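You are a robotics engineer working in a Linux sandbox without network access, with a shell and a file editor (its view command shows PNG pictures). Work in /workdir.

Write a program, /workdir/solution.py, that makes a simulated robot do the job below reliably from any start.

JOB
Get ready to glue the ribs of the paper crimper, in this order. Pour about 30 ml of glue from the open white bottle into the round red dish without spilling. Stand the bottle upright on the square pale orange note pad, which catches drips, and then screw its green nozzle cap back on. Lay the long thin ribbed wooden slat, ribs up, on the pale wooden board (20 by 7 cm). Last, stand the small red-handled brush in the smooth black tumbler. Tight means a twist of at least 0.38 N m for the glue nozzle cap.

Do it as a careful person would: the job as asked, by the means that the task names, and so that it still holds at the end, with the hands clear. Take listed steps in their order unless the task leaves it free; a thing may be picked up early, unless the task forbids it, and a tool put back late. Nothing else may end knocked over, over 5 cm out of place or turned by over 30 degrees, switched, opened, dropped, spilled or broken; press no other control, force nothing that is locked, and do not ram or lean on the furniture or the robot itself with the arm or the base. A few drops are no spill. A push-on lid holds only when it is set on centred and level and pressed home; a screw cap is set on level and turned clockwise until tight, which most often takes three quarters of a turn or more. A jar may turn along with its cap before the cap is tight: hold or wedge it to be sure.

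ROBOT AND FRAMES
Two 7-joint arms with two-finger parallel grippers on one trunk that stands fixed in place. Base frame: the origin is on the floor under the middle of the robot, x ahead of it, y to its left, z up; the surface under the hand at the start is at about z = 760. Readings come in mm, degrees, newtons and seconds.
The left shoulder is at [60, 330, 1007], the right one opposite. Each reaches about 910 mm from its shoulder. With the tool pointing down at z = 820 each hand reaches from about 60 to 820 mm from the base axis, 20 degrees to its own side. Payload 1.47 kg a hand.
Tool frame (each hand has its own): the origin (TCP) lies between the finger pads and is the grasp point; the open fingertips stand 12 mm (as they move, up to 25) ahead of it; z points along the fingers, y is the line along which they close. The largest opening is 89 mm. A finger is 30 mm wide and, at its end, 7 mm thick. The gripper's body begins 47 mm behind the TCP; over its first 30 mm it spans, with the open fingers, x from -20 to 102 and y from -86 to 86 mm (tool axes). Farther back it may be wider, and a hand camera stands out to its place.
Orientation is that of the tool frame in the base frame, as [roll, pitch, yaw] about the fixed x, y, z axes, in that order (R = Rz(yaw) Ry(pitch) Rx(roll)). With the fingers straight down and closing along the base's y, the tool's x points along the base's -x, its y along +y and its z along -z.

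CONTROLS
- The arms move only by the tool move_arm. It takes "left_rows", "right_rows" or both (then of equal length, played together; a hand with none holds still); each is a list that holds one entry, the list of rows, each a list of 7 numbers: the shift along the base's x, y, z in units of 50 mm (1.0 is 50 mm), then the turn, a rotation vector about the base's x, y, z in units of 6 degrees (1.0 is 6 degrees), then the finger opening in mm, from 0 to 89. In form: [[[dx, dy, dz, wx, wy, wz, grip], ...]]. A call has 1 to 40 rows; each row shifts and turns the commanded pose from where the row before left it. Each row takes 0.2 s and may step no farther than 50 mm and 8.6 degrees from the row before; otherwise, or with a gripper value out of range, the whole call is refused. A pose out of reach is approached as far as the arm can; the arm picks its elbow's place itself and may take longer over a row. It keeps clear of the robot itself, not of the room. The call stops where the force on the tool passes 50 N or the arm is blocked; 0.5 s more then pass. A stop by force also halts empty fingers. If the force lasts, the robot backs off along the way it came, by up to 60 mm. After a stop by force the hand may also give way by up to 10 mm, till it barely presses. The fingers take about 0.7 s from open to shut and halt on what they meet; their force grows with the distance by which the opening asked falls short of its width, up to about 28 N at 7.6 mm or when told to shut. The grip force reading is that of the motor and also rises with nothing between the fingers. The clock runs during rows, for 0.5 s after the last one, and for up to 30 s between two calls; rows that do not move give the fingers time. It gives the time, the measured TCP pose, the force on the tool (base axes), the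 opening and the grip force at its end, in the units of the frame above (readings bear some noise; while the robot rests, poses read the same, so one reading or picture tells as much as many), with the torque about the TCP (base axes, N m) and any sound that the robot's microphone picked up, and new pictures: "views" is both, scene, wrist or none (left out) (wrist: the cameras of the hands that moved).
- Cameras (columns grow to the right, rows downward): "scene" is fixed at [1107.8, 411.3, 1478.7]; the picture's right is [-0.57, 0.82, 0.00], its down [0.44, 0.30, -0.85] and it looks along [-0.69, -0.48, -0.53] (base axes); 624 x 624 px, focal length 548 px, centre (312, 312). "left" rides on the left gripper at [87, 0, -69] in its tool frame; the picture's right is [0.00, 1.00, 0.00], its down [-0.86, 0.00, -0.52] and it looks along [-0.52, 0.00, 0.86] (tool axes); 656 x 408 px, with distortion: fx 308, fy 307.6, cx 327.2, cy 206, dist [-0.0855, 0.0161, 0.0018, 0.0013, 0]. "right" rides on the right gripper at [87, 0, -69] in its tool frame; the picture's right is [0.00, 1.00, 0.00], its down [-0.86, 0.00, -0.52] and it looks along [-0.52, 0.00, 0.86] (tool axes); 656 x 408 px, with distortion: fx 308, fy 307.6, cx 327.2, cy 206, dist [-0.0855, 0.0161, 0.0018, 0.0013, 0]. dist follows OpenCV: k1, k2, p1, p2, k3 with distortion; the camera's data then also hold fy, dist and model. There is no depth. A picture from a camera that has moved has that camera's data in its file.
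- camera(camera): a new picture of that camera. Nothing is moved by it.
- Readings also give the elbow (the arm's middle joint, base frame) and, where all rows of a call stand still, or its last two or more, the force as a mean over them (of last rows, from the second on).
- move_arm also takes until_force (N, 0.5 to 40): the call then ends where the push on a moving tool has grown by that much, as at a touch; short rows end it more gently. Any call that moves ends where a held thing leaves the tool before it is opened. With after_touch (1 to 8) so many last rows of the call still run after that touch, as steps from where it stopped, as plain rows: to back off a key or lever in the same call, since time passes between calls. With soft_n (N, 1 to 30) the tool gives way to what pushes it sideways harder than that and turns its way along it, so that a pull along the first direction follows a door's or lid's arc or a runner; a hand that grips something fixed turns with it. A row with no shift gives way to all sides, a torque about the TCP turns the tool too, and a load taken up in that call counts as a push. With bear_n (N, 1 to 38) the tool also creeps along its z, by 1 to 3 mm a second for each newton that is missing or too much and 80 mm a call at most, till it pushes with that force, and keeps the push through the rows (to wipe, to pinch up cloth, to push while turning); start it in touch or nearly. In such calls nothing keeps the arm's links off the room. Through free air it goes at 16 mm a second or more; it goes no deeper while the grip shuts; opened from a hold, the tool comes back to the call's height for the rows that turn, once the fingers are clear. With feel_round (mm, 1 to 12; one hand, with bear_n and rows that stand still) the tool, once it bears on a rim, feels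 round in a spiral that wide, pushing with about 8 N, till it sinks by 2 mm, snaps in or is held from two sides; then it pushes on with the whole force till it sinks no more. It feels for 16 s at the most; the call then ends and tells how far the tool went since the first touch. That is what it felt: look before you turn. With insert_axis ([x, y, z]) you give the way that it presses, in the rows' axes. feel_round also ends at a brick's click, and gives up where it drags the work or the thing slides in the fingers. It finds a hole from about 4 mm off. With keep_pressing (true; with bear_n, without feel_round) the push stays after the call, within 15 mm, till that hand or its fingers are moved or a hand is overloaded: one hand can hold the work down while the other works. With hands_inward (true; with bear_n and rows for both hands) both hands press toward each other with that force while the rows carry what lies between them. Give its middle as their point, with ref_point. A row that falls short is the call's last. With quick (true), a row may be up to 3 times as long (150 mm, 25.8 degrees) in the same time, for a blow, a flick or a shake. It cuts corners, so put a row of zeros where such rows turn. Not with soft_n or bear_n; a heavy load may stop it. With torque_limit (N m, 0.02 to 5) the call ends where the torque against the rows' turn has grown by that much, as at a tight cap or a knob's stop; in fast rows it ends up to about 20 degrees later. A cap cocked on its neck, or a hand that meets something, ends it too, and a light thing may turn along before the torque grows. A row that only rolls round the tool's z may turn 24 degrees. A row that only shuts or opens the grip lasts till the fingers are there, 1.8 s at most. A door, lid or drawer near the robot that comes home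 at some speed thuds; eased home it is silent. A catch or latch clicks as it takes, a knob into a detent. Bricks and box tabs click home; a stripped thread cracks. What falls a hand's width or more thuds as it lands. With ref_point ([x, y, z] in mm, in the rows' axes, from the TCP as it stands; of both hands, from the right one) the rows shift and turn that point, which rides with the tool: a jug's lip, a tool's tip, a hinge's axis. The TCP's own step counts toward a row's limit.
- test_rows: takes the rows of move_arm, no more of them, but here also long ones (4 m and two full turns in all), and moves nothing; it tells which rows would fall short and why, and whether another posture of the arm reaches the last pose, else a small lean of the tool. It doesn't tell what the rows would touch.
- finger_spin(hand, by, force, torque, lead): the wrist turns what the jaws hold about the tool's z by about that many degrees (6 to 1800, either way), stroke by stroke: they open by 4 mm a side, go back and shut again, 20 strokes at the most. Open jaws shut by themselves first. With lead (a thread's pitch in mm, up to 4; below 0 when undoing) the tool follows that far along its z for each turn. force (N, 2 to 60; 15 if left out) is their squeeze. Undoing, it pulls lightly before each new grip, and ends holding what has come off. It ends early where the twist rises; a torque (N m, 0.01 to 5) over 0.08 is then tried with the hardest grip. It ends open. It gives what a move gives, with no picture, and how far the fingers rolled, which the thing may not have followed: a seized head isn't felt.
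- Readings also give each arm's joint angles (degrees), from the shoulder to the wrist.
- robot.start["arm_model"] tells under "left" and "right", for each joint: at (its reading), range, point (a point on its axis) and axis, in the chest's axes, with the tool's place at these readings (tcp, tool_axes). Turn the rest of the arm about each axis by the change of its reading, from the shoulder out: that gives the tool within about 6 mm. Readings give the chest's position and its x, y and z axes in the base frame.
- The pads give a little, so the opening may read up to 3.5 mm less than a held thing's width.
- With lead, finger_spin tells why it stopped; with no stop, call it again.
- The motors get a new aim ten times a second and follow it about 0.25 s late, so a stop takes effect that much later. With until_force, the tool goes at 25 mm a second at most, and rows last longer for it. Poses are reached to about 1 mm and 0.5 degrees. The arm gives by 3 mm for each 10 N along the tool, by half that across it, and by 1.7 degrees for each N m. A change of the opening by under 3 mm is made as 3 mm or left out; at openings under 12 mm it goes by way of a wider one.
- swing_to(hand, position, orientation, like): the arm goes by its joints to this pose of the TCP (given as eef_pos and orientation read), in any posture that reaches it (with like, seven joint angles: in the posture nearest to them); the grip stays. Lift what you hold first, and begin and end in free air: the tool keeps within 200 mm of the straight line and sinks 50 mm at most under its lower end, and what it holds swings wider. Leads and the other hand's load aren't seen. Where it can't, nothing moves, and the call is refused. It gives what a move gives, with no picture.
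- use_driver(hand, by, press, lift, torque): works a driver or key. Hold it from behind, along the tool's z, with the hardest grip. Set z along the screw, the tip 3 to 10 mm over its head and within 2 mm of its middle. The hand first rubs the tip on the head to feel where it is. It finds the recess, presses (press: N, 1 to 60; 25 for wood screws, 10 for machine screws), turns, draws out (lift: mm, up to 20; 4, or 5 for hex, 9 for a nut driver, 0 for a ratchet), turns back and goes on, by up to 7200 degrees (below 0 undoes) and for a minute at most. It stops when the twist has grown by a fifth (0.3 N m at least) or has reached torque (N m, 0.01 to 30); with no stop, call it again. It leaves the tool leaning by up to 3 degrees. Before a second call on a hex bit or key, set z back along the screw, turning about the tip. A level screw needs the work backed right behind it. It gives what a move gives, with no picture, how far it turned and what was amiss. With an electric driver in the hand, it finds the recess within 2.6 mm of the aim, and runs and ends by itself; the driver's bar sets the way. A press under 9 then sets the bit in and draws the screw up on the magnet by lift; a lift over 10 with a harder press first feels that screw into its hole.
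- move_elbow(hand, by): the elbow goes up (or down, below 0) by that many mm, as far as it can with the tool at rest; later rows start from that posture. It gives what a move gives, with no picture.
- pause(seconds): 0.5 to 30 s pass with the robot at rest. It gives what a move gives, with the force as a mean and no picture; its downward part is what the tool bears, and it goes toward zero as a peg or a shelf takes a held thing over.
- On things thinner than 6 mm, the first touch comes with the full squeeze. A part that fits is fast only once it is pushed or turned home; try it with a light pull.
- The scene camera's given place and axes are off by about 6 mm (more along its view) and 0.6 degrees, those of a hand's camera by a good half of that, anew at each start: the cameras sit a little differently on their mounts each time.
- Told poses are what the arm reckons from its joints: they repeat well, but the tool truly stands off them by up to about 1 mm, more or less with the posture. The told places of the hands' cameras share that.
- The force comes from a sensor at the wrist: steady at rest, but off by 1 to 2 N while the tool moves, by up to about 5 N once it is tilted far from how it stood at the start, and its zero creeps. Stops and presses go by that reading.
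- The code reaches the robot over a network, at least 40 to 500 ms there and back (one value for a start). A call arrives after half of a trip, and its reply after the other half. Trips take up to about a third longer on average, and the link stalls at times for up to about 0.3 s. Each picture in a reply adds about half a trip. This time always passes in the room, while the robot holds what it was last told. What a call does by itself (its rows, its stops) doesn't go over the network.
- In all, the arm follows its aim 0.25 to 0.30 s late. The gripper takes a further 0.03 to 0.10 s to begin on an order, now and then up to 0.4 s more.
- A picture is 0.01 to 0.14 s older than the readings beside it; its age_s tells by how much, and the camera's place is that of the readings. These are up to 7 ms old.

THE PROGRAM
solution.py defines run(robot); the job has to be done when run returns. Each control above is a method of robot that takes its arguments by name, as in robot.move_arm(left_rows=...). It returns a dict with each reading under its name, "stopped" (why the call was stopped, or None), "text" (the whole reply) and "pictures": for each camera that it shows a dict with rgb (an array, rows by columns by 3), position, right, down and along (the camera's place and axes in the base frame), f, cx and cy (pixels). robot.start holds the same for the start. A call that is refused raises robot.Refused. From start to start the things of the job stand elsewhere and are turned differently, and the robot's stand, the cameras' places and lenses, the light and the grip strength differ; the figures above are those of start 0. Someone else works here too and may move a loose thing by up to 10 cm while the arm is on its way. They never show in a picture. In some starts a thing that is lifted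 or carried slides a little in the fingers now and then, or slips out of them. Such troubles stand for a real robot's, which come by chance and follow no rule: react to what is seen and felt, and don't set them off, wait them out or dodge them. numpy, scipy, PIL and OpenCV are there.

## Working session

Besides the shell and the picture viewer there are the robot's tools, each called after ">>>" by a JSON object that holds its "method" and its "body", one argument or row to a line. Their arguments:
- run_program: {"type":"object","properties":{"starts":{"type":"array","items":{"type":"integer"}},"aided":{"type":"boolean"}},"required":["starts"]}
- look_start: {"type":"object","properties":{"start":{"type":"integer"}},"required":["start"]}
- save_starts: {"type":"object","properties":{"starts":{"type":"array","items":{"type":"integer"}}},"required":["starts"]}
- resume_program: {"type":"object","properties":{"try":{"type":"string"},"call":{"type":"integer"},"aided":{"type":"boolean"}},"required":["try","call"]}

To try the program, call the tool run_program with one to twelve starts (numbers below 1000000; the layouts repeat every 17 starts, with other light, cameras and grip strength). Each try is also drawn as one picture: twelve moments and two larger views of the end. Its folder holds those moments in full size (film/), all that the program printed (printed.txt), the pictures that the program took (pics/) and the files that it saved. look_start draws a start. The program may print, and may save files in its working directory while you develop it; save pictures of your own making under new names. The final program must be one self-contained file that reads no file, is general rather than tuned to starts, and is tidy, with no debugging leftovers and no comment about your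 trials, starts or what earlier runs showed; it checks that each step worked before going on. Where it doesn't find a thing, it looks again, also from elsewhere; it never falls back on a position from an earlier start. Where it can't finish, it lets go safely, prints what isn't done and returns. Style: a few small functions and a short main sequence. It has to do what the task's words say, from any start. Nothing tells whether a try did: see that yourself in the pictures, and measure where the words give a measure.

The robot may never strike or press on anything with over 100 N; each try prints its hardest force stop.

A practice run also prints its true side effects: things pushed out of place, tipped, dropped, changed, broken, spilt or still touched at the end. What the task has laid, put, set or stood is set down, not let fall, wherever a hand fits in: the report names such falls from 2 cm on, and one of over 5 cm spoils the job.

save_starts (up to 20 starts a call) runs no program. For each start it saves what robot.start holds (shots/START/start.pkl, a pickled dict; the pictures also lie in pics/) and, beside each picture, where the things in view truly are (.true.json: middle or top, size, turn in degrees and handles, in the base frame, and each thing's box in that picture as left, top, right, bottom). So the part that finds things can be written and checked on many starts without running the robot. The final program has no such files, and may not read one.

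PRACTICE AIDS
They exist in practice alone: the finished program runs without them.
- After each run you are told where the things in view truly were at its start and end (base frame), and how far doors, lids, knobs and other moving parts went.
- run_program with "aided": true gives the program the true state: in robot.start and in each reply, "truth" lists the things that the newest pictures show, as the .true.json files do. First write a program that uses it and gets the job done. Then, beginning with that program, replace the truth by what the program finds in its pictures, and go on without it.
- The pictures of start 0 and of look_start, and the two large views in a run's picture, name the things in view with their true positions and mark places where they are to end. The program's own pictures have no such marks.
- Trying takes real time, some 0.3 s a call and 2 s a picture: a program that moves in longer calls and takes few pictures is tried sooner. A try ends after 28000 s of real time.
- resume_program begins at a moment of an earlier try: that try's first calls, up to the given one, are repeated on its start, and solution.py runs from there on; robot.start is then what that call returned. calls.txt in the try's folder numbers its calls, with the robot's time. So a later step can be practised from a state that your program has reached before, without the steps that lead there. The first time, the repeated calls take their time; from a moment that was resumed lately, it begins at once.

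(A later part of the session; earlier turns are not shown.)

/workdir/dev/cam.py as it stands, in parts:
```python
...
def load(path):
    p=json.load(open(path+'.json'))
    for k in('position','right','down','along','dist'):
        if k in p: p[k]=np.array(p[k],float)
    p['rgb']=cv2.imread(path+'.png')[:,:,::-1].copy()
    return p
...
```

View /workdir/my/m.png

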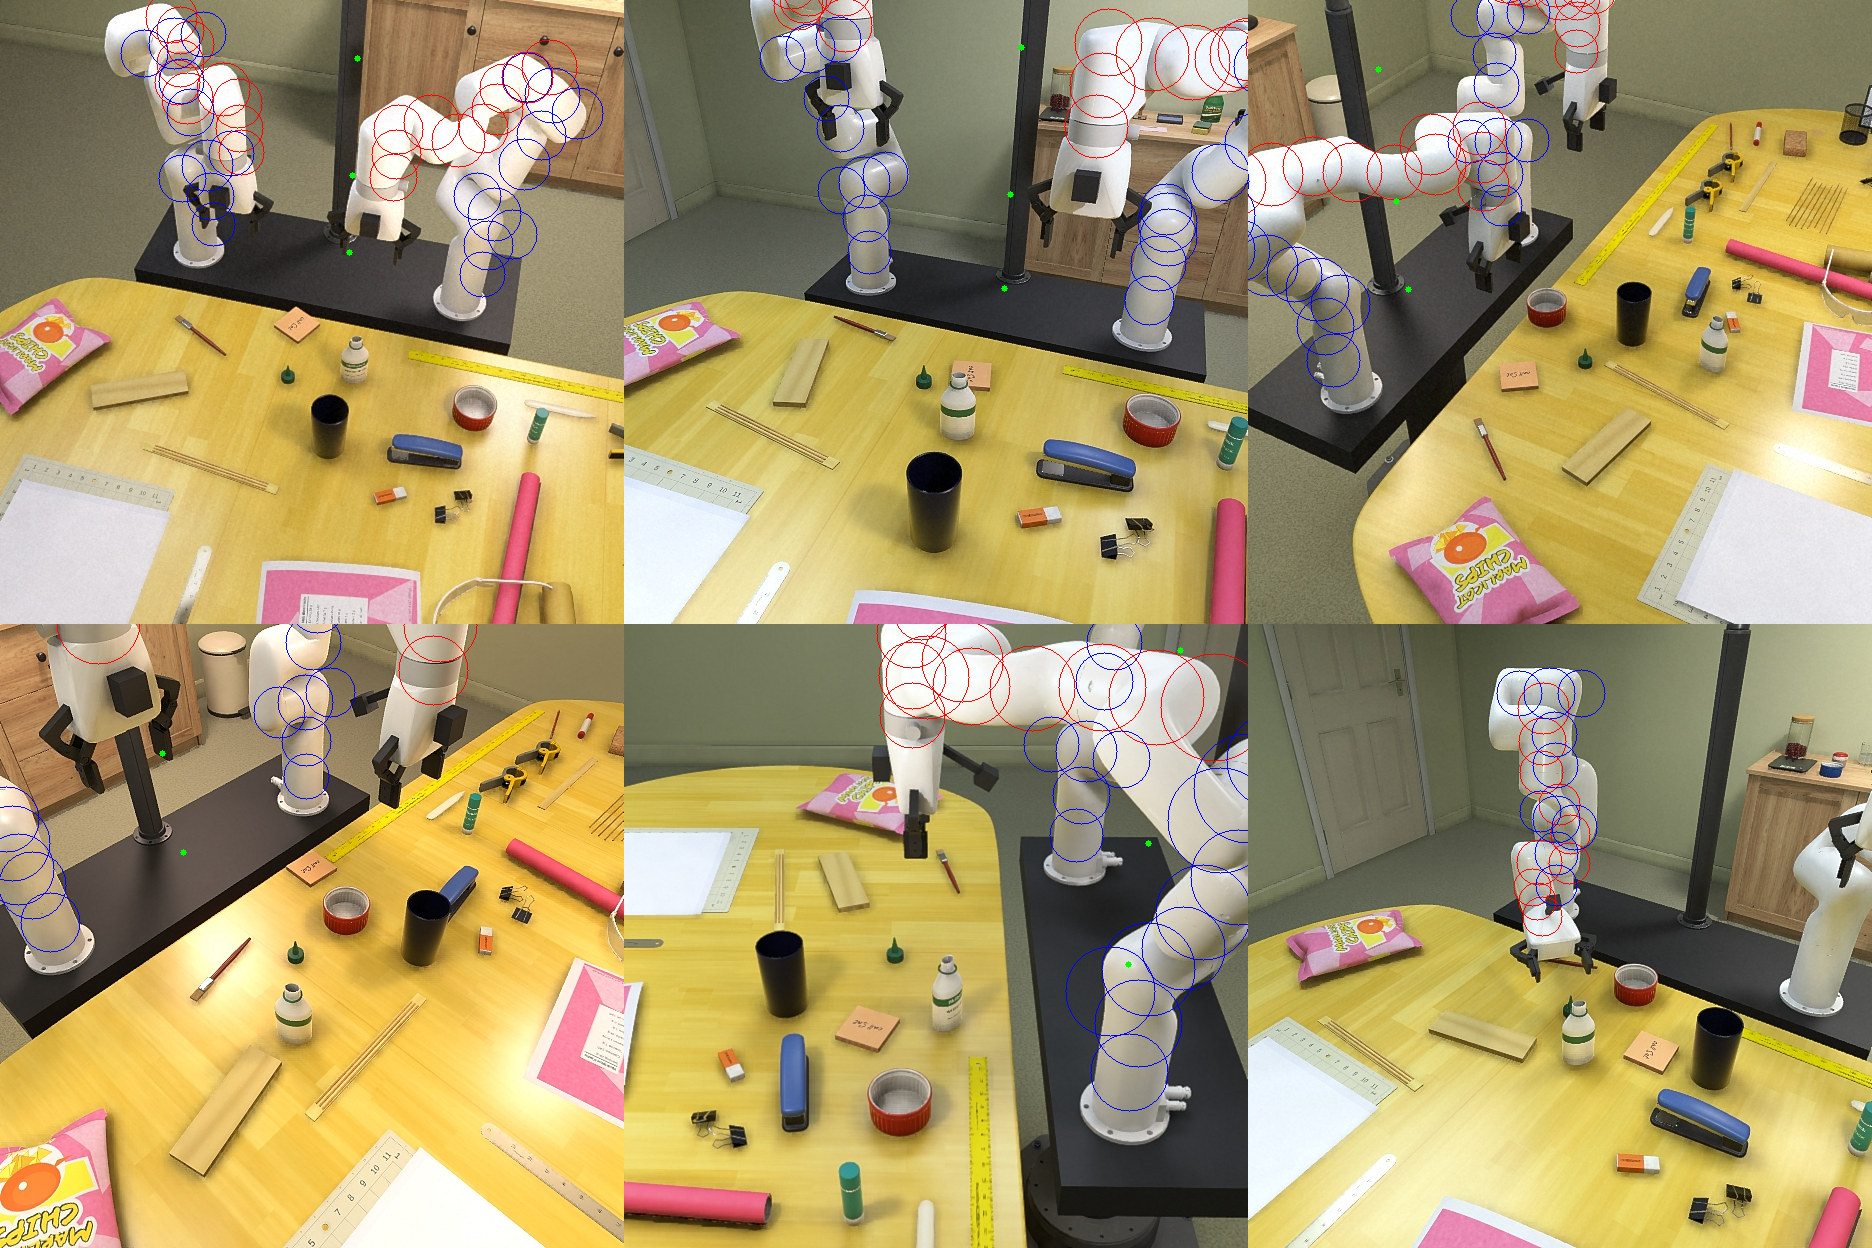

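```bash
cd /workdir; ls; ls dev my runs; cat dev/base.py; cat dev/kin.py; cat dev/cam.py
```

```text
dev
my
pics
runs
shots
solution.py
start0
dev:
base.py
cam.py
e1.py
e2.py
e3.py
e4.py
kin.py
mont.py
t1.py
t2.py
t3.py

my:
m.png
m2.png
sc0.png
sc1.png
sc2.png
wr0.png
wr1.png
wr2.png

runs:
002_start0
003_start8
004_start12
005_start12
import numpy as np, cv2, time, pickle
from scipy.spatial.transform import Rotation as Rot
UP=np.array([0,0,1.])
def toolR(heading,pitch,flip=False,roll=0):
    """z along heading, pitched down by pitch (90 = straight down); camera (tool +x) above / ahead unless flip"""
    h=np.array([np.cos(np.radians(heading)),np.sin(np.radians(heading)),0])
    p=np.radians(pitch)
    z=np.cos(p)*h-np.sin(p)*UP
    x=np.sin(p)*h+np.cos(p)*UP
    if flip: x=-x
    R=np.column_stack([x,np.cross(z,x),z])
    return R@Rot.from_euler('z',roll,degrees=True).as_matrix()
class Bot:
    def __init__(s,robot):
        s.r=robot; s.last=dict(robot.start); s.grip={h:robot.start[h+'_width'] if robot.start[h+'_width']<88 else 89 for h in('left','right')}
        s.truth={}
        s.note(robot.start)
    def note(s,rep):
        s.last.update(rep)
        t=rep.get('truth')
        if t:
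            for x in (t['things'] if isinstance(t,dict) else t): s.truth[x['name']]=x
        return rep
    def pose(s,h):
        return np.array(s.last[h+'_eef_pos'],float),Rot.from_euler('xyz',s.last[h+'_orientation'],degrees=True).as_matrix()
    def rows(s,h,p1,R1,step=45,turn=8):
        p0,R0=s.pose(h)
        d=np.asarray(p1,float)-p0; w=Rot.from_matrix(R1@R0.T).as_rotvec(degrees=True)
        n=max(1,int(np.ceil(max(np.linalg.norm(d)/step,np.linalg.norm(w)/turn))))
        return [list(d/n/50)+list(w/n/6)+[s.grip[h]]]*n
    def go(s,h,p1,R1=None,step=45,turn=8,**k):
        if R1 is None: R1=s.pose(h)[1]
        rows=s.rows(h,p1,R1,step,turn)
        for i in range(0,len(rows),40):
            rep=s.note(s.r.move_arm(**{h+'_rows':[[list(map(float,r)) for r in rows[i:i+40]]]},**k))
            if rep['stopped']: print('STOP',rep['stopped']); break
        return rep
    def jaw(s,h,g,**k):
        s.grip[h]=g
        return s.note(s.r.move_arm(**{h+'_rows':[[[0,0,0,0,0,0,g]]]},**k))
    def swing(s,h,p,R,like=None):
        k={} if like is None else {'like':[float(a) for a in like]}
        return s.note(s.r.swing_to(hand=h,position=[float(a) for a in p],orientation=[float(a) for a in Rot.from_matrix(R).as_euler('xyz',degrees=True)],**k))
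    def pic(s,c):
        return s.note(s.r.camera(camera=c))['pictures'][c]
    def aim(s,h,target,dist,R,**k):
        """put the camera at dist from target, looking at it (a little above the image centre)"""
        cam=R@np.array([87,0,-69.]); d=R@np.array([-0.35,0,0.937])
        return s.go(h,np.asarray(target)-d*dist-cam,R,**k)
import numpy as np, pickle, re
from scipy.spatial.transform import Rotation as Rot
def skew(a): return np.array([[0,-a[2],a[1]],[a[2],0,-a[0]],[-a[1],a[0],0]])
class Arm:
    def __init__(s,start,h):
        m=start['arm_model'][h]; o=np.array(start['chest position'])
        s.q0=np.radians(m['at']); s.lim=np.radians(m['range']); s.pt=np.array(m['point'])+o
        s.ax=np.array(m['axis']); s.ax/=np.linalg.norm(s.ax,axis=1)[:,None]
        s.K=[skew(a) for a in s.ax]; s.K2=[k@k for k in s.K]
        s.tcp=np.array(m['tcp'])+o; s.R=np.array(m['tool_axes']).T
    def fk(s,q):
        R=np.eye(3); t=np.zeros(3); P=[];A=[]
        for i in range(7):
            P.append(R@s.pt[i]+t); A.append(R@s.ax[i])
            d=q[i]-s.q0[i]; Ri=np.eye(3)+np.sin(d)*s.K[i]+(1-np.cos(d))*s.K2[i]
            t=t+R@(s.pt[i]-Ri@s.pt[i]); R=R@Ri
        return R@s.tcp+t,R@s.R,np.array(P),np.array(A)
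    def step(s,q,p,R,it=4,W=np.ones(7)):
        for _ in range(it):
            p0,R0,P,A=s.fk(q)
            e=np.r_[(p-p0)/1000,Rot.from_matrix(R@R0.T).as_rotvec()*0.3]
            J=np.vstack([np.cross(A,p0-P).T/1000,A.T*0.3])
            q=q+W*(J.T@np.linalg.solve((J*W)@J.T+1e-5*np.eye(6),e))
        return q
import json,cv2,numpy as np
def load(path):
    p=json.load(open(path+'.json'))
    for k in('position','right','down','along','dist'):
        if k in p: p[k]=np.array(p[k],float)
    p['rgb']=cv2.imread(path+'.png')[:,:,::-1].copy()
    return p
def project(p,X):
    d=np.asarray(X,float)-p['position']
    z=d@p['along']; x=d@p['right']/z; y=d@p['down']/z
    if 'dist' in p:
        k1,k2,p1,p2,_=p['dist']; r2=x*x+y*y; k=1+k1*r2+k2*r2*r2
        x,y=x*k+2*p1*x*y+p2*(r2+2*x*x), y*k+p1*(r2+2*y*y)+2*p2*x*y
    return np.stack([p['f']*x+p['cx'],p.get('fy',p['f'])*y+p['cy']],-1)
def plane(p,o,u,v,su,sv,res,grid=10):
    a=np.arange(su[0],su[1],res); b=np.arange(sv[0],sv[1],res)
    X=np.asarray(o,float)+a[None,:,None]*np.asarray(u,float)+b[:,None,None]*np.asarray(v,float)
    uv=project(p,X).astype(np.float32)
    im=cv2.remap(p['rgb'],uv[...,0],uv[...,1],cv2.INTER_CUBIC)[:,:,::-1].copy()
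    if grid:
        ov=im.copy()
        for t in np.arange(np.ceil(su[0]/grid)*grid,su[1],grid):
            i=int(round((t-su[0])/res)); cv2.line(ov,(i,0),(i,len(b)),(255,0,0),1); cv2.putText(im,str(int(t)),(i+1,10),0,0.35,(0,0,255),1)
        for t in np.arange(np.ceil(sv[0]/grid)*grid,sv[1],grid):
            i=int(round((t-sv[0])/res)); cv2.line(ov,(0,i),(len(a),i),(255,0,0),1); cv2.putText(im,str(int(-t)),(0,i-1),0,0.35,(0,0,255),1)
        im=cv2.addWeighted(im,0.75,ov,0.25,0)
    return im
```

```bash
cd /workdir; cat dev/e3.py; echo -----; cat dev/e4.py; echo ----; cat dev/t3.py; cat dev/mont.py; ls shots/0 shots/0/pics
```

```text
def show(tag,r,h='right'):
    print(tag,'t',r['time'],r[h+'_eef_pos'],r[h+'_orientation'],'F',r[h+'_contact_force'],r.get(h+'_mean force'),'T',r[h+'_torque'],'w',r[h+'_width'],r[h+'_grip_force'],'q',r[h+'_joint angles'],r['stopped'], [l for l in r['text'].split('\n') if not l.startswith(('left','right','time','chest'))])
PZ=np.array([0,72,108,109,126.]); PW=np.array([29,29,13,15,11.5])
def pourpose(dish,hd,P,t,G=58,back=12):
    h=np.array([np.cos(np.radians(hd)),np.sin(np.radians(hd)),0])
    R=toolR(hd,P+t); a=np.radians(t)
    ax=np.cos(a)*UP+np.sin(a)*h; fw=np.cos(a)*h-np.sin(a)*UP
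    z=np.linspace(0,126,127); w=np.interp(z,PZ,PW)
    hor=(z-126)*np.sin(a)+(w-11.5)*np.cos(a)-back; ver=(z-126)*np.cos(a)-(w-11.5)*np.sin(a)
    need=np.where(hor>-55,46+12,np.maximum(25,58+(hor+55)*1.0))
    lip=dish-h*back+UP*np.max(need-ver)
    return lip-ax*(126-G)-fw*11.5,R
def run(robot):
    b=Bot(robot); T=b.truth
    c=np.array(T['white glue bottle']['centre']); c[2]=760
    dish=np.array(T['glue dish']['centre']); dish[2]=760
    hd=30; P=25
    b.go('left',[380,400,1100])
    R=toolR(hd,P); g=c+UP*58
    r=b.swing('right',g-R[:,2]*70+UP*100,R,like=[-44.9,-2.6,42.9,169.4,-36.7,-55.7,9.7]); show('swing',r)
    r=b.go('right',g-R[:,2]*70,R); show('pre',r)
    r=b.go('right',g,R,step=20); show('at',r)
    r=b.jaw('right',0); show('grip',r)
    r=b.go('right',g+UP*80,R,step=20); show('lift',r)
    hd=58
    r=b.go('right',*pourpose(dish,hd,P,0),step=25); show('over',r)
    for t in [15,30,45,60]:
        r=b.go('right',*pourpose(dish,hd,P,t),step=25,turn=5); show(f'tilt{t}',r)
    r=b.swing('left',[400,300,1000],toolR(-95,30)); show('left',r,'left')
    r=b.aim('left',dish+UP*10,240,toolR(-95,30)); show('left',r,'left')
    for t in [60,68,72,76,80,84,88]:
        r=b.go('right',*pourpose(dish,hd,P,t),step=25,turn=3); show(f'tilt{t}',r)
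        for i in range(4): show('rest',robot.pause(seconds=1))
        b.pic('left'); b.pic('right')
    print(b.truth['white glue bottle'],b.truth['glue dish'])
    for t in [75,60]:
        r=b.go('right',*pourpose(dish,hd,P,t),step=25,turn=5); show(f'tilt{t}',r)
    for i in range(3): show('rest',robot.pause(seconds=1))
    b.pic('left'); b.pic('right'); b.pic('scene')
    print(b.truth['white glue bottle'],b.truth['glue dish'])
-----
def show(tag,r,h='right'):
    print(tag,'t',r['time'],r[h+'_eef_pos'],r[h+'_orientation'],'F',r[h+'_contact_force'],r.get(h+'_mean force'),'T',r[h+'_torque'],'w',r[h+'_width'],r[h+'_grip_force'],'q',r[h+'_joint angles'],r['stopped'], [l for l in r['text'].split('\n') if not l.startswith(('left','right','time','chest'))])
PZ=np.array([0,72,108,109,126.]); PW=np.array([29,29,13,15,11.5])
def pourpose(dish,hd,P,t,G=58,back=12):
    h=np.array([np.cos(np.radians(hd)),np.sin(np.radians(hd)),0])
    R=toolR(hd,P+t); a=np.radians(t)
    ax=np.cos(a)*UP+np.sin(a)*h; fw=np.cos(a)*h-np.sin(a)*UP
    z=np.linspace(0,126,127); w=np.interp(z,PZ,PW)
    hor=(z-126)*np.sin(a)+(w-11.5)*np.cos(a)-back; ver=(z-126)*np.cos(a)-(w-11.5)*np.sin(a)
    need=np.where(hor>-55,46+12,np.maximum(25,58+(hor+55)*1.0))
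    lip=dish-h*back+UP*np.max(need-ver)
    return lip-ax*(126-G)-fw*11.5,R

def weigh(b,robot,g,R):
    W=[]
    for i in range(2):
        b.jaw('right',55); f0=robot.pause(seconds=3)['right_mean force'][2]
        b.jaw('right',0); b.go('right',g+UP*6,R,step=6); f1=robot.pause(seconds=3)['right_mean force'][2]
        b.go('right',g,R,step=6); W+=[f0,f1]
    b.jaw('right',55); W.append(robot.pause(seconds=3)['right_mean force'][2]); b.jaw('right',0)
    print('WEIGH',W,(W[0]+2*W[2]+W[4])/4-(W[1]+W[3])/2,b.truth['white glue bottle'])
def run(robot):
    b=Bot(robot); T=b.truth
    c=np.array([522,-167,760.]); dish=np.array([411,86,760.])
    P=25; R=toolR(30,P); g=c+UP*58; hd=58
    b.grip['right']=0
    weigh(b,robot,g,R)
    first=True
    for tilt,n in [(90,6),(93,6),(96,6)]:
        b.go('right',g+UP*80,R,step=20)
        b.go('right',*pourpose(dish,hd,P,0,back=5),step=35)
        for t in [30,45,60]: r=b.go('right',*pourpose(dish,hd,P,t,back=5),step=25,turn=6)
        if first:
            r=b.swing('left',[400,300,1000],toolR(-95,30)); r=b.aim('left',dish+UP*10,240,toolR(-95,30)); first=False
            b.pic('left'); b.pic('right')
        b.go('right',*pourpose(dish,hd,P,78,back=5),step=25,turn=5)
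        r=b.go('right',*pourpose(dish,hd,P,tilt,back=5),step=25,turn=3); show(f'tilt{tilt}',r)
        for i in range(n):
            r=b.note(robot.pause(seconds=1)); show('rest',r); b.pic('right')
        for t in [75,60]: r=b.go('right',*pourpose(dish,hd,P,t,back=5),step=25,turn=5); show(f'tilt{t}',r)
        b.pic('right'); robot.pause(seconds=4); b.pic('right'); robot.pause(seconds=10); b.pic('right'); b.pic('left')
        for t in [45,30,0]: r=b.go('right',*pourpose(dish,hd,P,t,back=5),step=25,turn=6)
        b.go('right',g+UP*80,R,step=35); b.go('right',g,R,step=20)
        weigh(b,robot,g,R)
        b.pic('left')
----
import sys; sys.path.insert(0,'dev')
from kin import *; from cam import *; from mont import mont
def spheres(a,q,h):
    p,R,P,A=a.fk(q); s=1 if h=='left' else -1
    fa=A[4]*(-s)   # forearm direction towards the wrist
    ua=A[2]*(-s)
    S=[]
    W=P[5]; E=P[3]; Sh=P[1]
    side=A[5]*s
    for d in (150,200,250): S.append((p-R[:,2]*(d+15),42))
    S+=[(W,48),(W+side*65,46),(W+side*65-fa*60,42),(W+side*40-fa*120,45),(W-fa*180,46),(W-fa*240,48),(W-fa*300,52)]
    S+=[(E,55),(E+A[3]*s*65,50),(E-A[3]*s*65,50),(Sh+ua*200,52),(Sh+ua*130,55),(Sh+A[1]*s*70,55),(Sh-A[1]*s*70,55),(Sh,60),(Sh-[0,0,90],58),(Sh-[0,0,180],55)]
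    return S
ims=[]
L=[(s,None,None) for s in (6,1,2,12,16)]
for s,_,_ in L:
    st=pickle.load(open(f'shots/{s}/start.pkl','rb')); p=st['pictures']['scene']; im=cv2.resize(p['rgb'][:,:,::-1].copy(),None,fx=1,fy=1)
    for h in('left','right'):
        a=Arm(st,h)
        for i,(c,r) in enumerate(spheres(a,a.q0,h)):
            u=project(p,c); cv2.circle(im,tuple(int(x) for x in u),int(r*p['f']/((c-p['position'])@p['along'])),(0,0,255) if i<10 else (255,0,0),1)
    for z in(760,1000,1300):
        cv2.circle(im,tuple(int(x) for x in project(p,[0,0,z])),3,(0,255,0),-1)
    ims.append(im)
st=pickle.load(open('shots/0/start.pkl','rb')); p=load('runs/002_start0/pics/031_scene'); im=p['rgb'][:,:,::-1].copy()
for i,(c,r) in enumerate(spheres(Arm(st,'right'),np.radians([-17.9, 1.3, 44.6, 160.2, 155.1, 62.2, -172.7]),'right')):
    u=project(p,c); cv2.circle(im,tuple(int(x) for x in u),int(r*p['f']/((c-p['position'])@p['along'])),(0,0,255) if i<10 else (255,0,0),1)
ims.append(im)
mont('my/m.png',ims,3)
import sys,cv2,numpy as np
def mont(out,files,cols=3,scale=1.0):
    ims=[cv2.imread(f) if isinstance(f,str) else f for f in files]
    H=max(i.shape[0] for i in ims); W=max(i.shape[1] for i in ims)
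    res=[]
    for f,i in zip(files,ims):
        c=np.zeros((H,W,3),np.uint8); c[:i.shape[0],:i.shape[1]]=i
        if scale!=1: c=cv2.resize(c,None,fx=scale,fy=scale,interpolation=cv2.INTER_AREA if scale<1 else cv2.INTER_CUBIC)
        if isinstance(f,str): cv2.putText(c,f.split('/')[-1][:-4],(4,14),0,0.5,(255,0,0),1)
        res.append(c)
    while len(res)%cols: res.append(res[0]*0)
    cv2.imwrite(out,np.vstack([np.hstack(res[i:i+cols]) for i in range(0,len(res),cols)]))
if __name__=='__main__':
    mont(sys.argv[1],sys.argv[4:],int(sys.argv[2]),float(sys.argv[3]))
shots/0:
pics
start.pkl

shots/0/pics:
000_left.json
000_left.png
000_left.true.json
000_right.json
000_right.png
000_right.true.json
000_scene.json
000_scene.png
000_scene.true.json
```

View /workdir/start0/pics/000_scene.png

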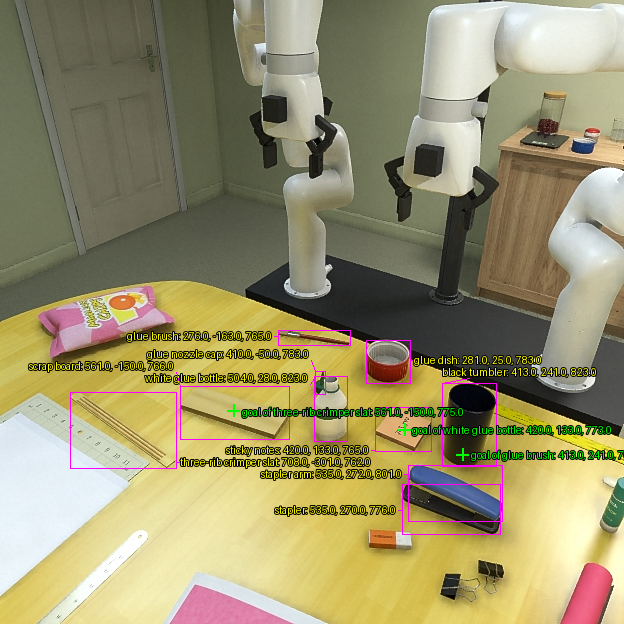

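```bash
cd /workdir; cat shots/0/pics/000_scene.true.json | head -80; python - <<'E'
import json
N=['white glue bottle','glue nozzle cap','glue dish','sticky notes','three-rib crimper slat','scrap board','glue brush','black tumbler']
for s in range(17):
    T={}
    for c in('scene','left','right'):
        t=json.load(open(f'shots/{s}/pics/000_{c}.true.json'))
        t=t['things'] if isinstance(t,dict) else t
        for x in t: T[x['name']]=x
    print(s,' | '.join(f"{n.split()[-1][:4]} {T[n]['centre'][0]:.0f},{T[n]['centre'][1]:.0f},{T[n].get('yaw')}" if n in T else n+' -' for n in N))
E
cat runs/005_start12/printed.txt | tail -20; ls runs/005_start12
```

```text
{"time_s": 0.0, "things": [{"name": "white glue bottle", "centre": [504.0, 28.0, 823.0], "size": [58.0, 40.0, 126.0], "yaw": -41.0, "tilt": 0, "foot_top_z": [760.0, 886.0], "box": [314, 376, 347, 441]}, {"name": "glue dish", "centre": [281.0, 25.0, 783.0], "size": [90.0, 88.0, 46.0], "yaw": 44.0, "tilt": 0, "foot_top_z": [760.0, 806.0], "box": [366, 340, 410, 383]}, {"name": "sticky notes", "centre": [420.0, 133.0, 765.0], "size": [76.0, 76.0, 10.0], "yaw": 2.0, "tilt": 0, "foot_top_z": [760.0, 770.0], "box": [375, 407, 431, 451]}, {"name": "three-rib crimper slat", "centre": [708.0, -301.0, 762.0], "size": [292.0, 20.0, 5.0], "yaw": 87.0, "tilt": 0, "foot_top_z": [760.0, 765.0], "box": [70, 392, 176, 468]}, {"name": "scrap board", "centre": [561.0, -150.0, 766.0], "size": [200.0, 60.0, 12.0], "yaw": 101.0, "tilt": 0, "foot_top_z": [760.0, 772.0], "box": [180, 386, 289, 439]}, {"name": "glue brush", "centre": [276.0, -163.0, 765.0], "size": [165.0, 16.0, 10.0], "yaw": -72.0, "tilt": 0, "foot_top_z": [760.0, 770.0], "box": [278, 330, 350, 345]}, {"name": "black tumbler", "centre": [413.0, 241.0, 823.0], "size":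 [74.0, 72.0, 125.0], "yaw": 23.0, "tilt": 0, "foot_top_z": [760.0, 885.0], "box": [442, 383, 496, 466]}, {"name": "stapler arm", "centre": [535.0, 272.0, 801.0], "handles": [[540.0, 231.0, 816.0]], "moves": "turns", "axis": [0.99, 0.14, 0.0], "pivot": [527.0, 329.0, 784.0], "now": -0.0, "shut_open": [0.0, 9.0], "box": [408, 465, 502, 521]}, {"name": "glue nozzle cap", "centre": [410.0, -50.0, 783.0], "size": [30.0, 30.0, 46.0], "yaw": 90.0, "tilt": 0, "foot_top_z": [760.0, 806.0], "box": [315, 371, 325, 394]}, {"name": "stapler", "centre": [535.0, 270.0, 776.0], "size": [150.0, 38.0, 32.0], "yaw": 98.0, "tilt": 0, "foot_top_z": [760.0, 792.0], "box": [402, 484, 500, 534]}]}0 bott 504,28,-41.0 | cap 410,-50,90.0 | dish 281,25,44.0 | note 420,133,2.0 | slat 708,-301,87.0 | boar 561,-150,101.0 | brus 276,-163,-72.0 | tumb 413,241,23.0
1 bott 512,51,-71.0 | cap 410,-50,90.0 | dish 390,359,-168.0 | note 358,28,13.0 | slat 626,-251,-100.0 | boar 460,-284,17.0 | brus 282,-240,78.0 | tumb 716,84,50.0
2 bott 696,71,165.0 | cap 460,-50,90.0 | dish 310,55,-45.0 | note 356,-150,-145.0 | slat 642,-54,169.0 | boar 602,-236,78.0 | brus 409,-345,140.0 | tumb 510,76,175.0
3 bott 763,146,-82.0 | cap 460,-100,90.0 | dish 456,304,-159.0 | note 455,165,-6.0 | slat 731,-294,-100.0 | boar 610,-298,89.0 | brus 519,-258,106.0 | tumb 586,-121,169.0
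4 bott 524,4,-23.0 | cap 410,-50,90.0 | dish 346,260,-112.0 | note 348,133,-125.0 | slat 641,-245,-90.0 | boar 508,-302,61.0 | brus 323,-260,93.0 | tumb 731,127,-14.0
5 bott 371,104,94.0 | cap 410,-50,90.0 | dish 414,291,158.0 | note 458,39,85.0 | slat 701,38,90.0 | boar 527,-140,85.0 | brus 336,-236,68.0 | tumb 634,-48,-78.0
6 bott 367,136,113.0 | cap 410,0,90.0 | dish 401,401,-158.0 | note 257,-21,-27.0 | slat 668,-90,84.0 | boar 526,-296,118.0 | brus 345,-223,-119.0 | tumb 556,125,1.0
7 bott 572,70,149.0 | cap 460,-50,90.0 | dish 370,119,-156.0 | note 370,-70,-21.0 | slat 785,-90,-166.0 | boar 594,-129,-89.0 | brus 423,-242,133.0 | tumb 727,94,51.0
8 bott 603,-241,-153.0 | cap 460,-100,90.0 | dish 463,152,-92.0 | note 306,88,94.0 | slat 678,-273,-91.0 | boar 559,-381,130.0 | brus 332,-168,67.0 | tumb 720,56,-123.0
9 bott 533,-19,-30.0 | cap 410,-50,90.0 | dish 432,323,-102.0 | note 262,-58,132.0 | slat 677,-117,-84.0 | boar 505,-159,5.0 | brus 318,-360,-8.0 | tumb 557,105,133.0
10 bott 718,-1,-176.0 | cap 410,-50,90.0 | dish 438,88,172.0 | note 302,9,30.0 | slat 695,-120,-8.0 | boar 531,-286,-132.0 | brus 302,-125,14.0 | tumb 565,100,-70.0
11 bott 756,-6,85.0 | cap 460,-50,90.0 | dish 428,214,-169.0 | note 407,-134,-56.0 | slat 672,-131,-99.0 | boar 546,-136,105.0 | brus 423,-313,164.0 | tumb 775,176,111.0
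12 bott 522,-167,-150.0 | cap 410,-50,90.0 | dish 411,86,173.0 | note 265,144,-94.0 | slat 634,-108,-88.0 | boar 542,-325,-77.0 | brus 334,-159,-79.0 | tumb 566,114,-65.0
13 bott 304,-15,128.0 | cap 410,-50,90.0 | dish 416,204,39.0 | note 400,50,90.0 | slat 668,-140,84.0 | boar 541,-76,-119.0 | brus 403,-375,-25.0 | tumb 709,72,-21.0
14 bott 593,-48,74.0 | cap 410,-50,90.0 | dish 410,331,-155.0 | note 349,40,-31.0 | slat 669,-172,-100.0 | boar 581,-327,-86.0 | brus 350,-214,-165.0 | tumb 651,127,-93.0
15 bott 695,-51,-56.0 | cap 460,-100,90.0 | dish 345,28,-94.0 | note 490,210,122.0 | slat 725,-251,95.0 | boar 650,-241,93.0 | brus 488,-206,123.0 | tumb 552,11,79.0
16 bott 317,163,-121.0 | cap 410,0,90.0 | dish 381,357,130.0 | note 442,186,-23.0 | slat 651,-223,99.0 | boar 528,-243,109.0 | brus 319,-283,-76.0 | tumb 578,127,-180.0
tilt93 t 136.5 [372.6, 24.8, 845.4] [179.8, 28.2, 57.8] F [0.2, -0.8, -1.5] None T [0.09, 0.04, -0.05] w 39.6 27.4 q [15.9, 39.6, 44.6, 92.8, -25.6, 88.3, 10.2] None []
rest t 138.1 [372.6, 24.7, 845.6] [179.8, 28.1, 57.8] F [0.1, -1.3, -1.6] [0.04, -1.13, -1.48] T [0.13, 0.04, -0.06] w 39.6 27.4 q [15.9, 39.6, 44.6, 92.9, -25.6, 88.2, 10.2] None []
rest t 139.8 [372.6, 24.7, 845.6] [179.8, 28.1, 57.8] F [0.1, -1.2, -1.3] [0.07, -1.14, -1.43] T [0.14, 0.02, -0.05] w 39.6 27.6 q [15.9, 39.6, 44.6, 92.9, -25.6, 88.2, 10.2] None []
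rest t 141.6 [372.6, 24.7, 845.7] [179.8, 28.1, 57.8] F [0.2, -1.2, -1.3] [0.12, -1.12, -1.36] T [0.14, 0.03, -0.06] w 39.6 26.8 q [15.9, 39.6, 44.6, 92.9, -25.6, 88.2, 10.2] None []
rest t 143.3 [372.6, 24.7, 845.7] [179.8, 28.1, 57.8] F [0.3, -1.2, -1.3] [0.1, -1.16, -1.33] T [0.14, 0.05, -0.06] w 39.6 26.9 q [15.9, 39.6, 44.6, 92.9, -25.6, 88.2, 10.2] None []
rest t 145.0 [372.6, 24.7, 845.7] [179.8, 28.1, 57.8] F [0.2, -1.1, -1.4] [0.11, -1.15, -1.35] T [0.12, 0.05, -0.06] w 39.6 27.1 q [15.9, 39.6, 44.6, 92.8, -25.6, 88.2, 10.2] None []
rest t 146.8 [372.6, 24.7, 845.7] [179.8, 28.1, 57.8] F [0.2, -1.1, -1.3] [0.14, -1.19, -1.34] T [0.13, 0.05, -0.06] w 39.6 27.1 q [15.9, 39.6, 44.6, 92.8, -25.6, 88.2, 10.2] None []
tilt75 t 148.3 [372.8, 23.0, 843.2] [-179.8, 9.8, 58.0] F [0.3, -1.1, -0.7] None T [0.18, 0.03, -0.02] w 39.6 26.5 q [2.4, 24.9, 50.9, 115.2, -22.9, 60.9, 7.6] None []
tilt60 t 150.4 [373.4, 26.5, 843.1] [179.9, -4.8, 58.0] F [0.1, -0.6, -0.7] None T [0.1, 0.01, 0.01] w 39.6 27.2 q [-6.7, 15.0, 55.7, 129.8, -18.8, 38.4, 4.0] None []
WEIGH [2.28, 1.2, 2.22, 1.4, 2.32] 0.9600000000000004 {'name': 'white glue bottle', 'centre': [521.0, -166.0, 823.0], 'size': [58.0, 40.0, 126.0], 'yaw': -155.0, 'tilt': 0, 'foot_top_z': [760.0, 886.0]}
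tilt96 t 214.7 [372.9, 25.3, 847.0] [180.0, 30.9, 58.0] F [0.2, -1.3, -1.6] None T [0.14, 0.05, -0.06] w 39.6 27.3 q [18.3, 41.7, 43.1, 89.0, -25.3, 92.2, 9.8] None []
rest t 216.3 [373.1, 25.0, 846.8] [-179.9, 30.9, 57.9] F [0.1, -1.2, -1.7] [-0.07, -1.31, -1.56] T [0.1, 0.03, -0.05] w 39.6 27.9 q [18.2, 41.7, 43.1, 89.0, -25.3, 92.2, 9.8] None []
rest t 218.1 [373.1, 25.0, 846.8] [-179.9, 30.9, 57.9] F [0.0, -1.4, -1.4] [-0.11, -1.32, -1.48] T [0.14, 0.02, -0.05] w 39.6 27.8 q [18.2, 41.7, 43.1, 89.0, -25.3, 92.2, 9.8] None []
rest t 219.8 [373.1, 25.0, 846.8] [-179.9, 30.9, 57.9] F [-0.2, -1.2, -1.3] [-0.11, -1.3, -1.43] T [0.12, -0.01, -0.04] w 39.6 28.0 q [18.2, 41.7, 43.1, 89.0, -25.3, 92.2, 9.8] None []
rest t 221.6 [373.1, 25.0, 846.8] [-179.9, 30.9, 57.9] F [-0.1, -1.4, -1.4] [-0.12, -1.28, -1.4] T [0.14, 0.01, -0.05] w 39.6 28.4 q [18.2, 41.7, 43.1, 89.0, -25.3, 92.2, 9.8] None []
rest t 223.3 [373.1, 25.0, 846.8] [-179.9, 30.9, 57.9] F [-0.1, -1.3, -1.4] [-0.12, -1.31, -1.42] T [0.13, 0.01, -0.05] w 39.6 28.1 q [18.2, 41.7, 43.1, 89.0, -25.3, 92.2, 9.8] None []
rest t 225.1 [373.1, 25.0, 846.8] [-179.9, 30.9, 57.9] F [-0.1, -1.1, -1.4] [-0.12, -1.32, -1.38] T [0.1, 0.0, -0.03] w 39.6 27.6 q [18.2, 41.7, 43.1, 89.0, -25.3, 92.2, 9.8] None []
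tilt75 t 226.8 [371.8, 23.8, 842.5] [-180.0, 10.0, 58.3] F [-0.7, -1.0, -0.9] None T [0.14, -0.1, 0.0] w 39.6 27.4 q [3.5, 24.9, 50.0, 114.9, -22.8, 61.1, 7.5] None []
tilt60 t 228.3 [374.6, 27.3, 843.0] [-180.0, -4.9, 57.7] F [-0.2, -0.7, -0.3] None T [0.1, -0.03, 0.01] w 39.6 27.4 q [-5.7, 14.8, 54.6, 129.7, -18.4, 38.1, 4.0] None []
WEIGH [2.37, 1.45, 2.32, 1.46, 2.32] 0.8775 {'name': 'white glue bottle', 'centre': [522.0, -167.0, 823.0], 'size': [58.0, 40.0, 126.0], 'yaw': -157.0, 'tilt': 0, 'foot_top_z': [760.0, 886.0]}
calls.txt
film
film.png
pics
printed.txt
solution.py
```

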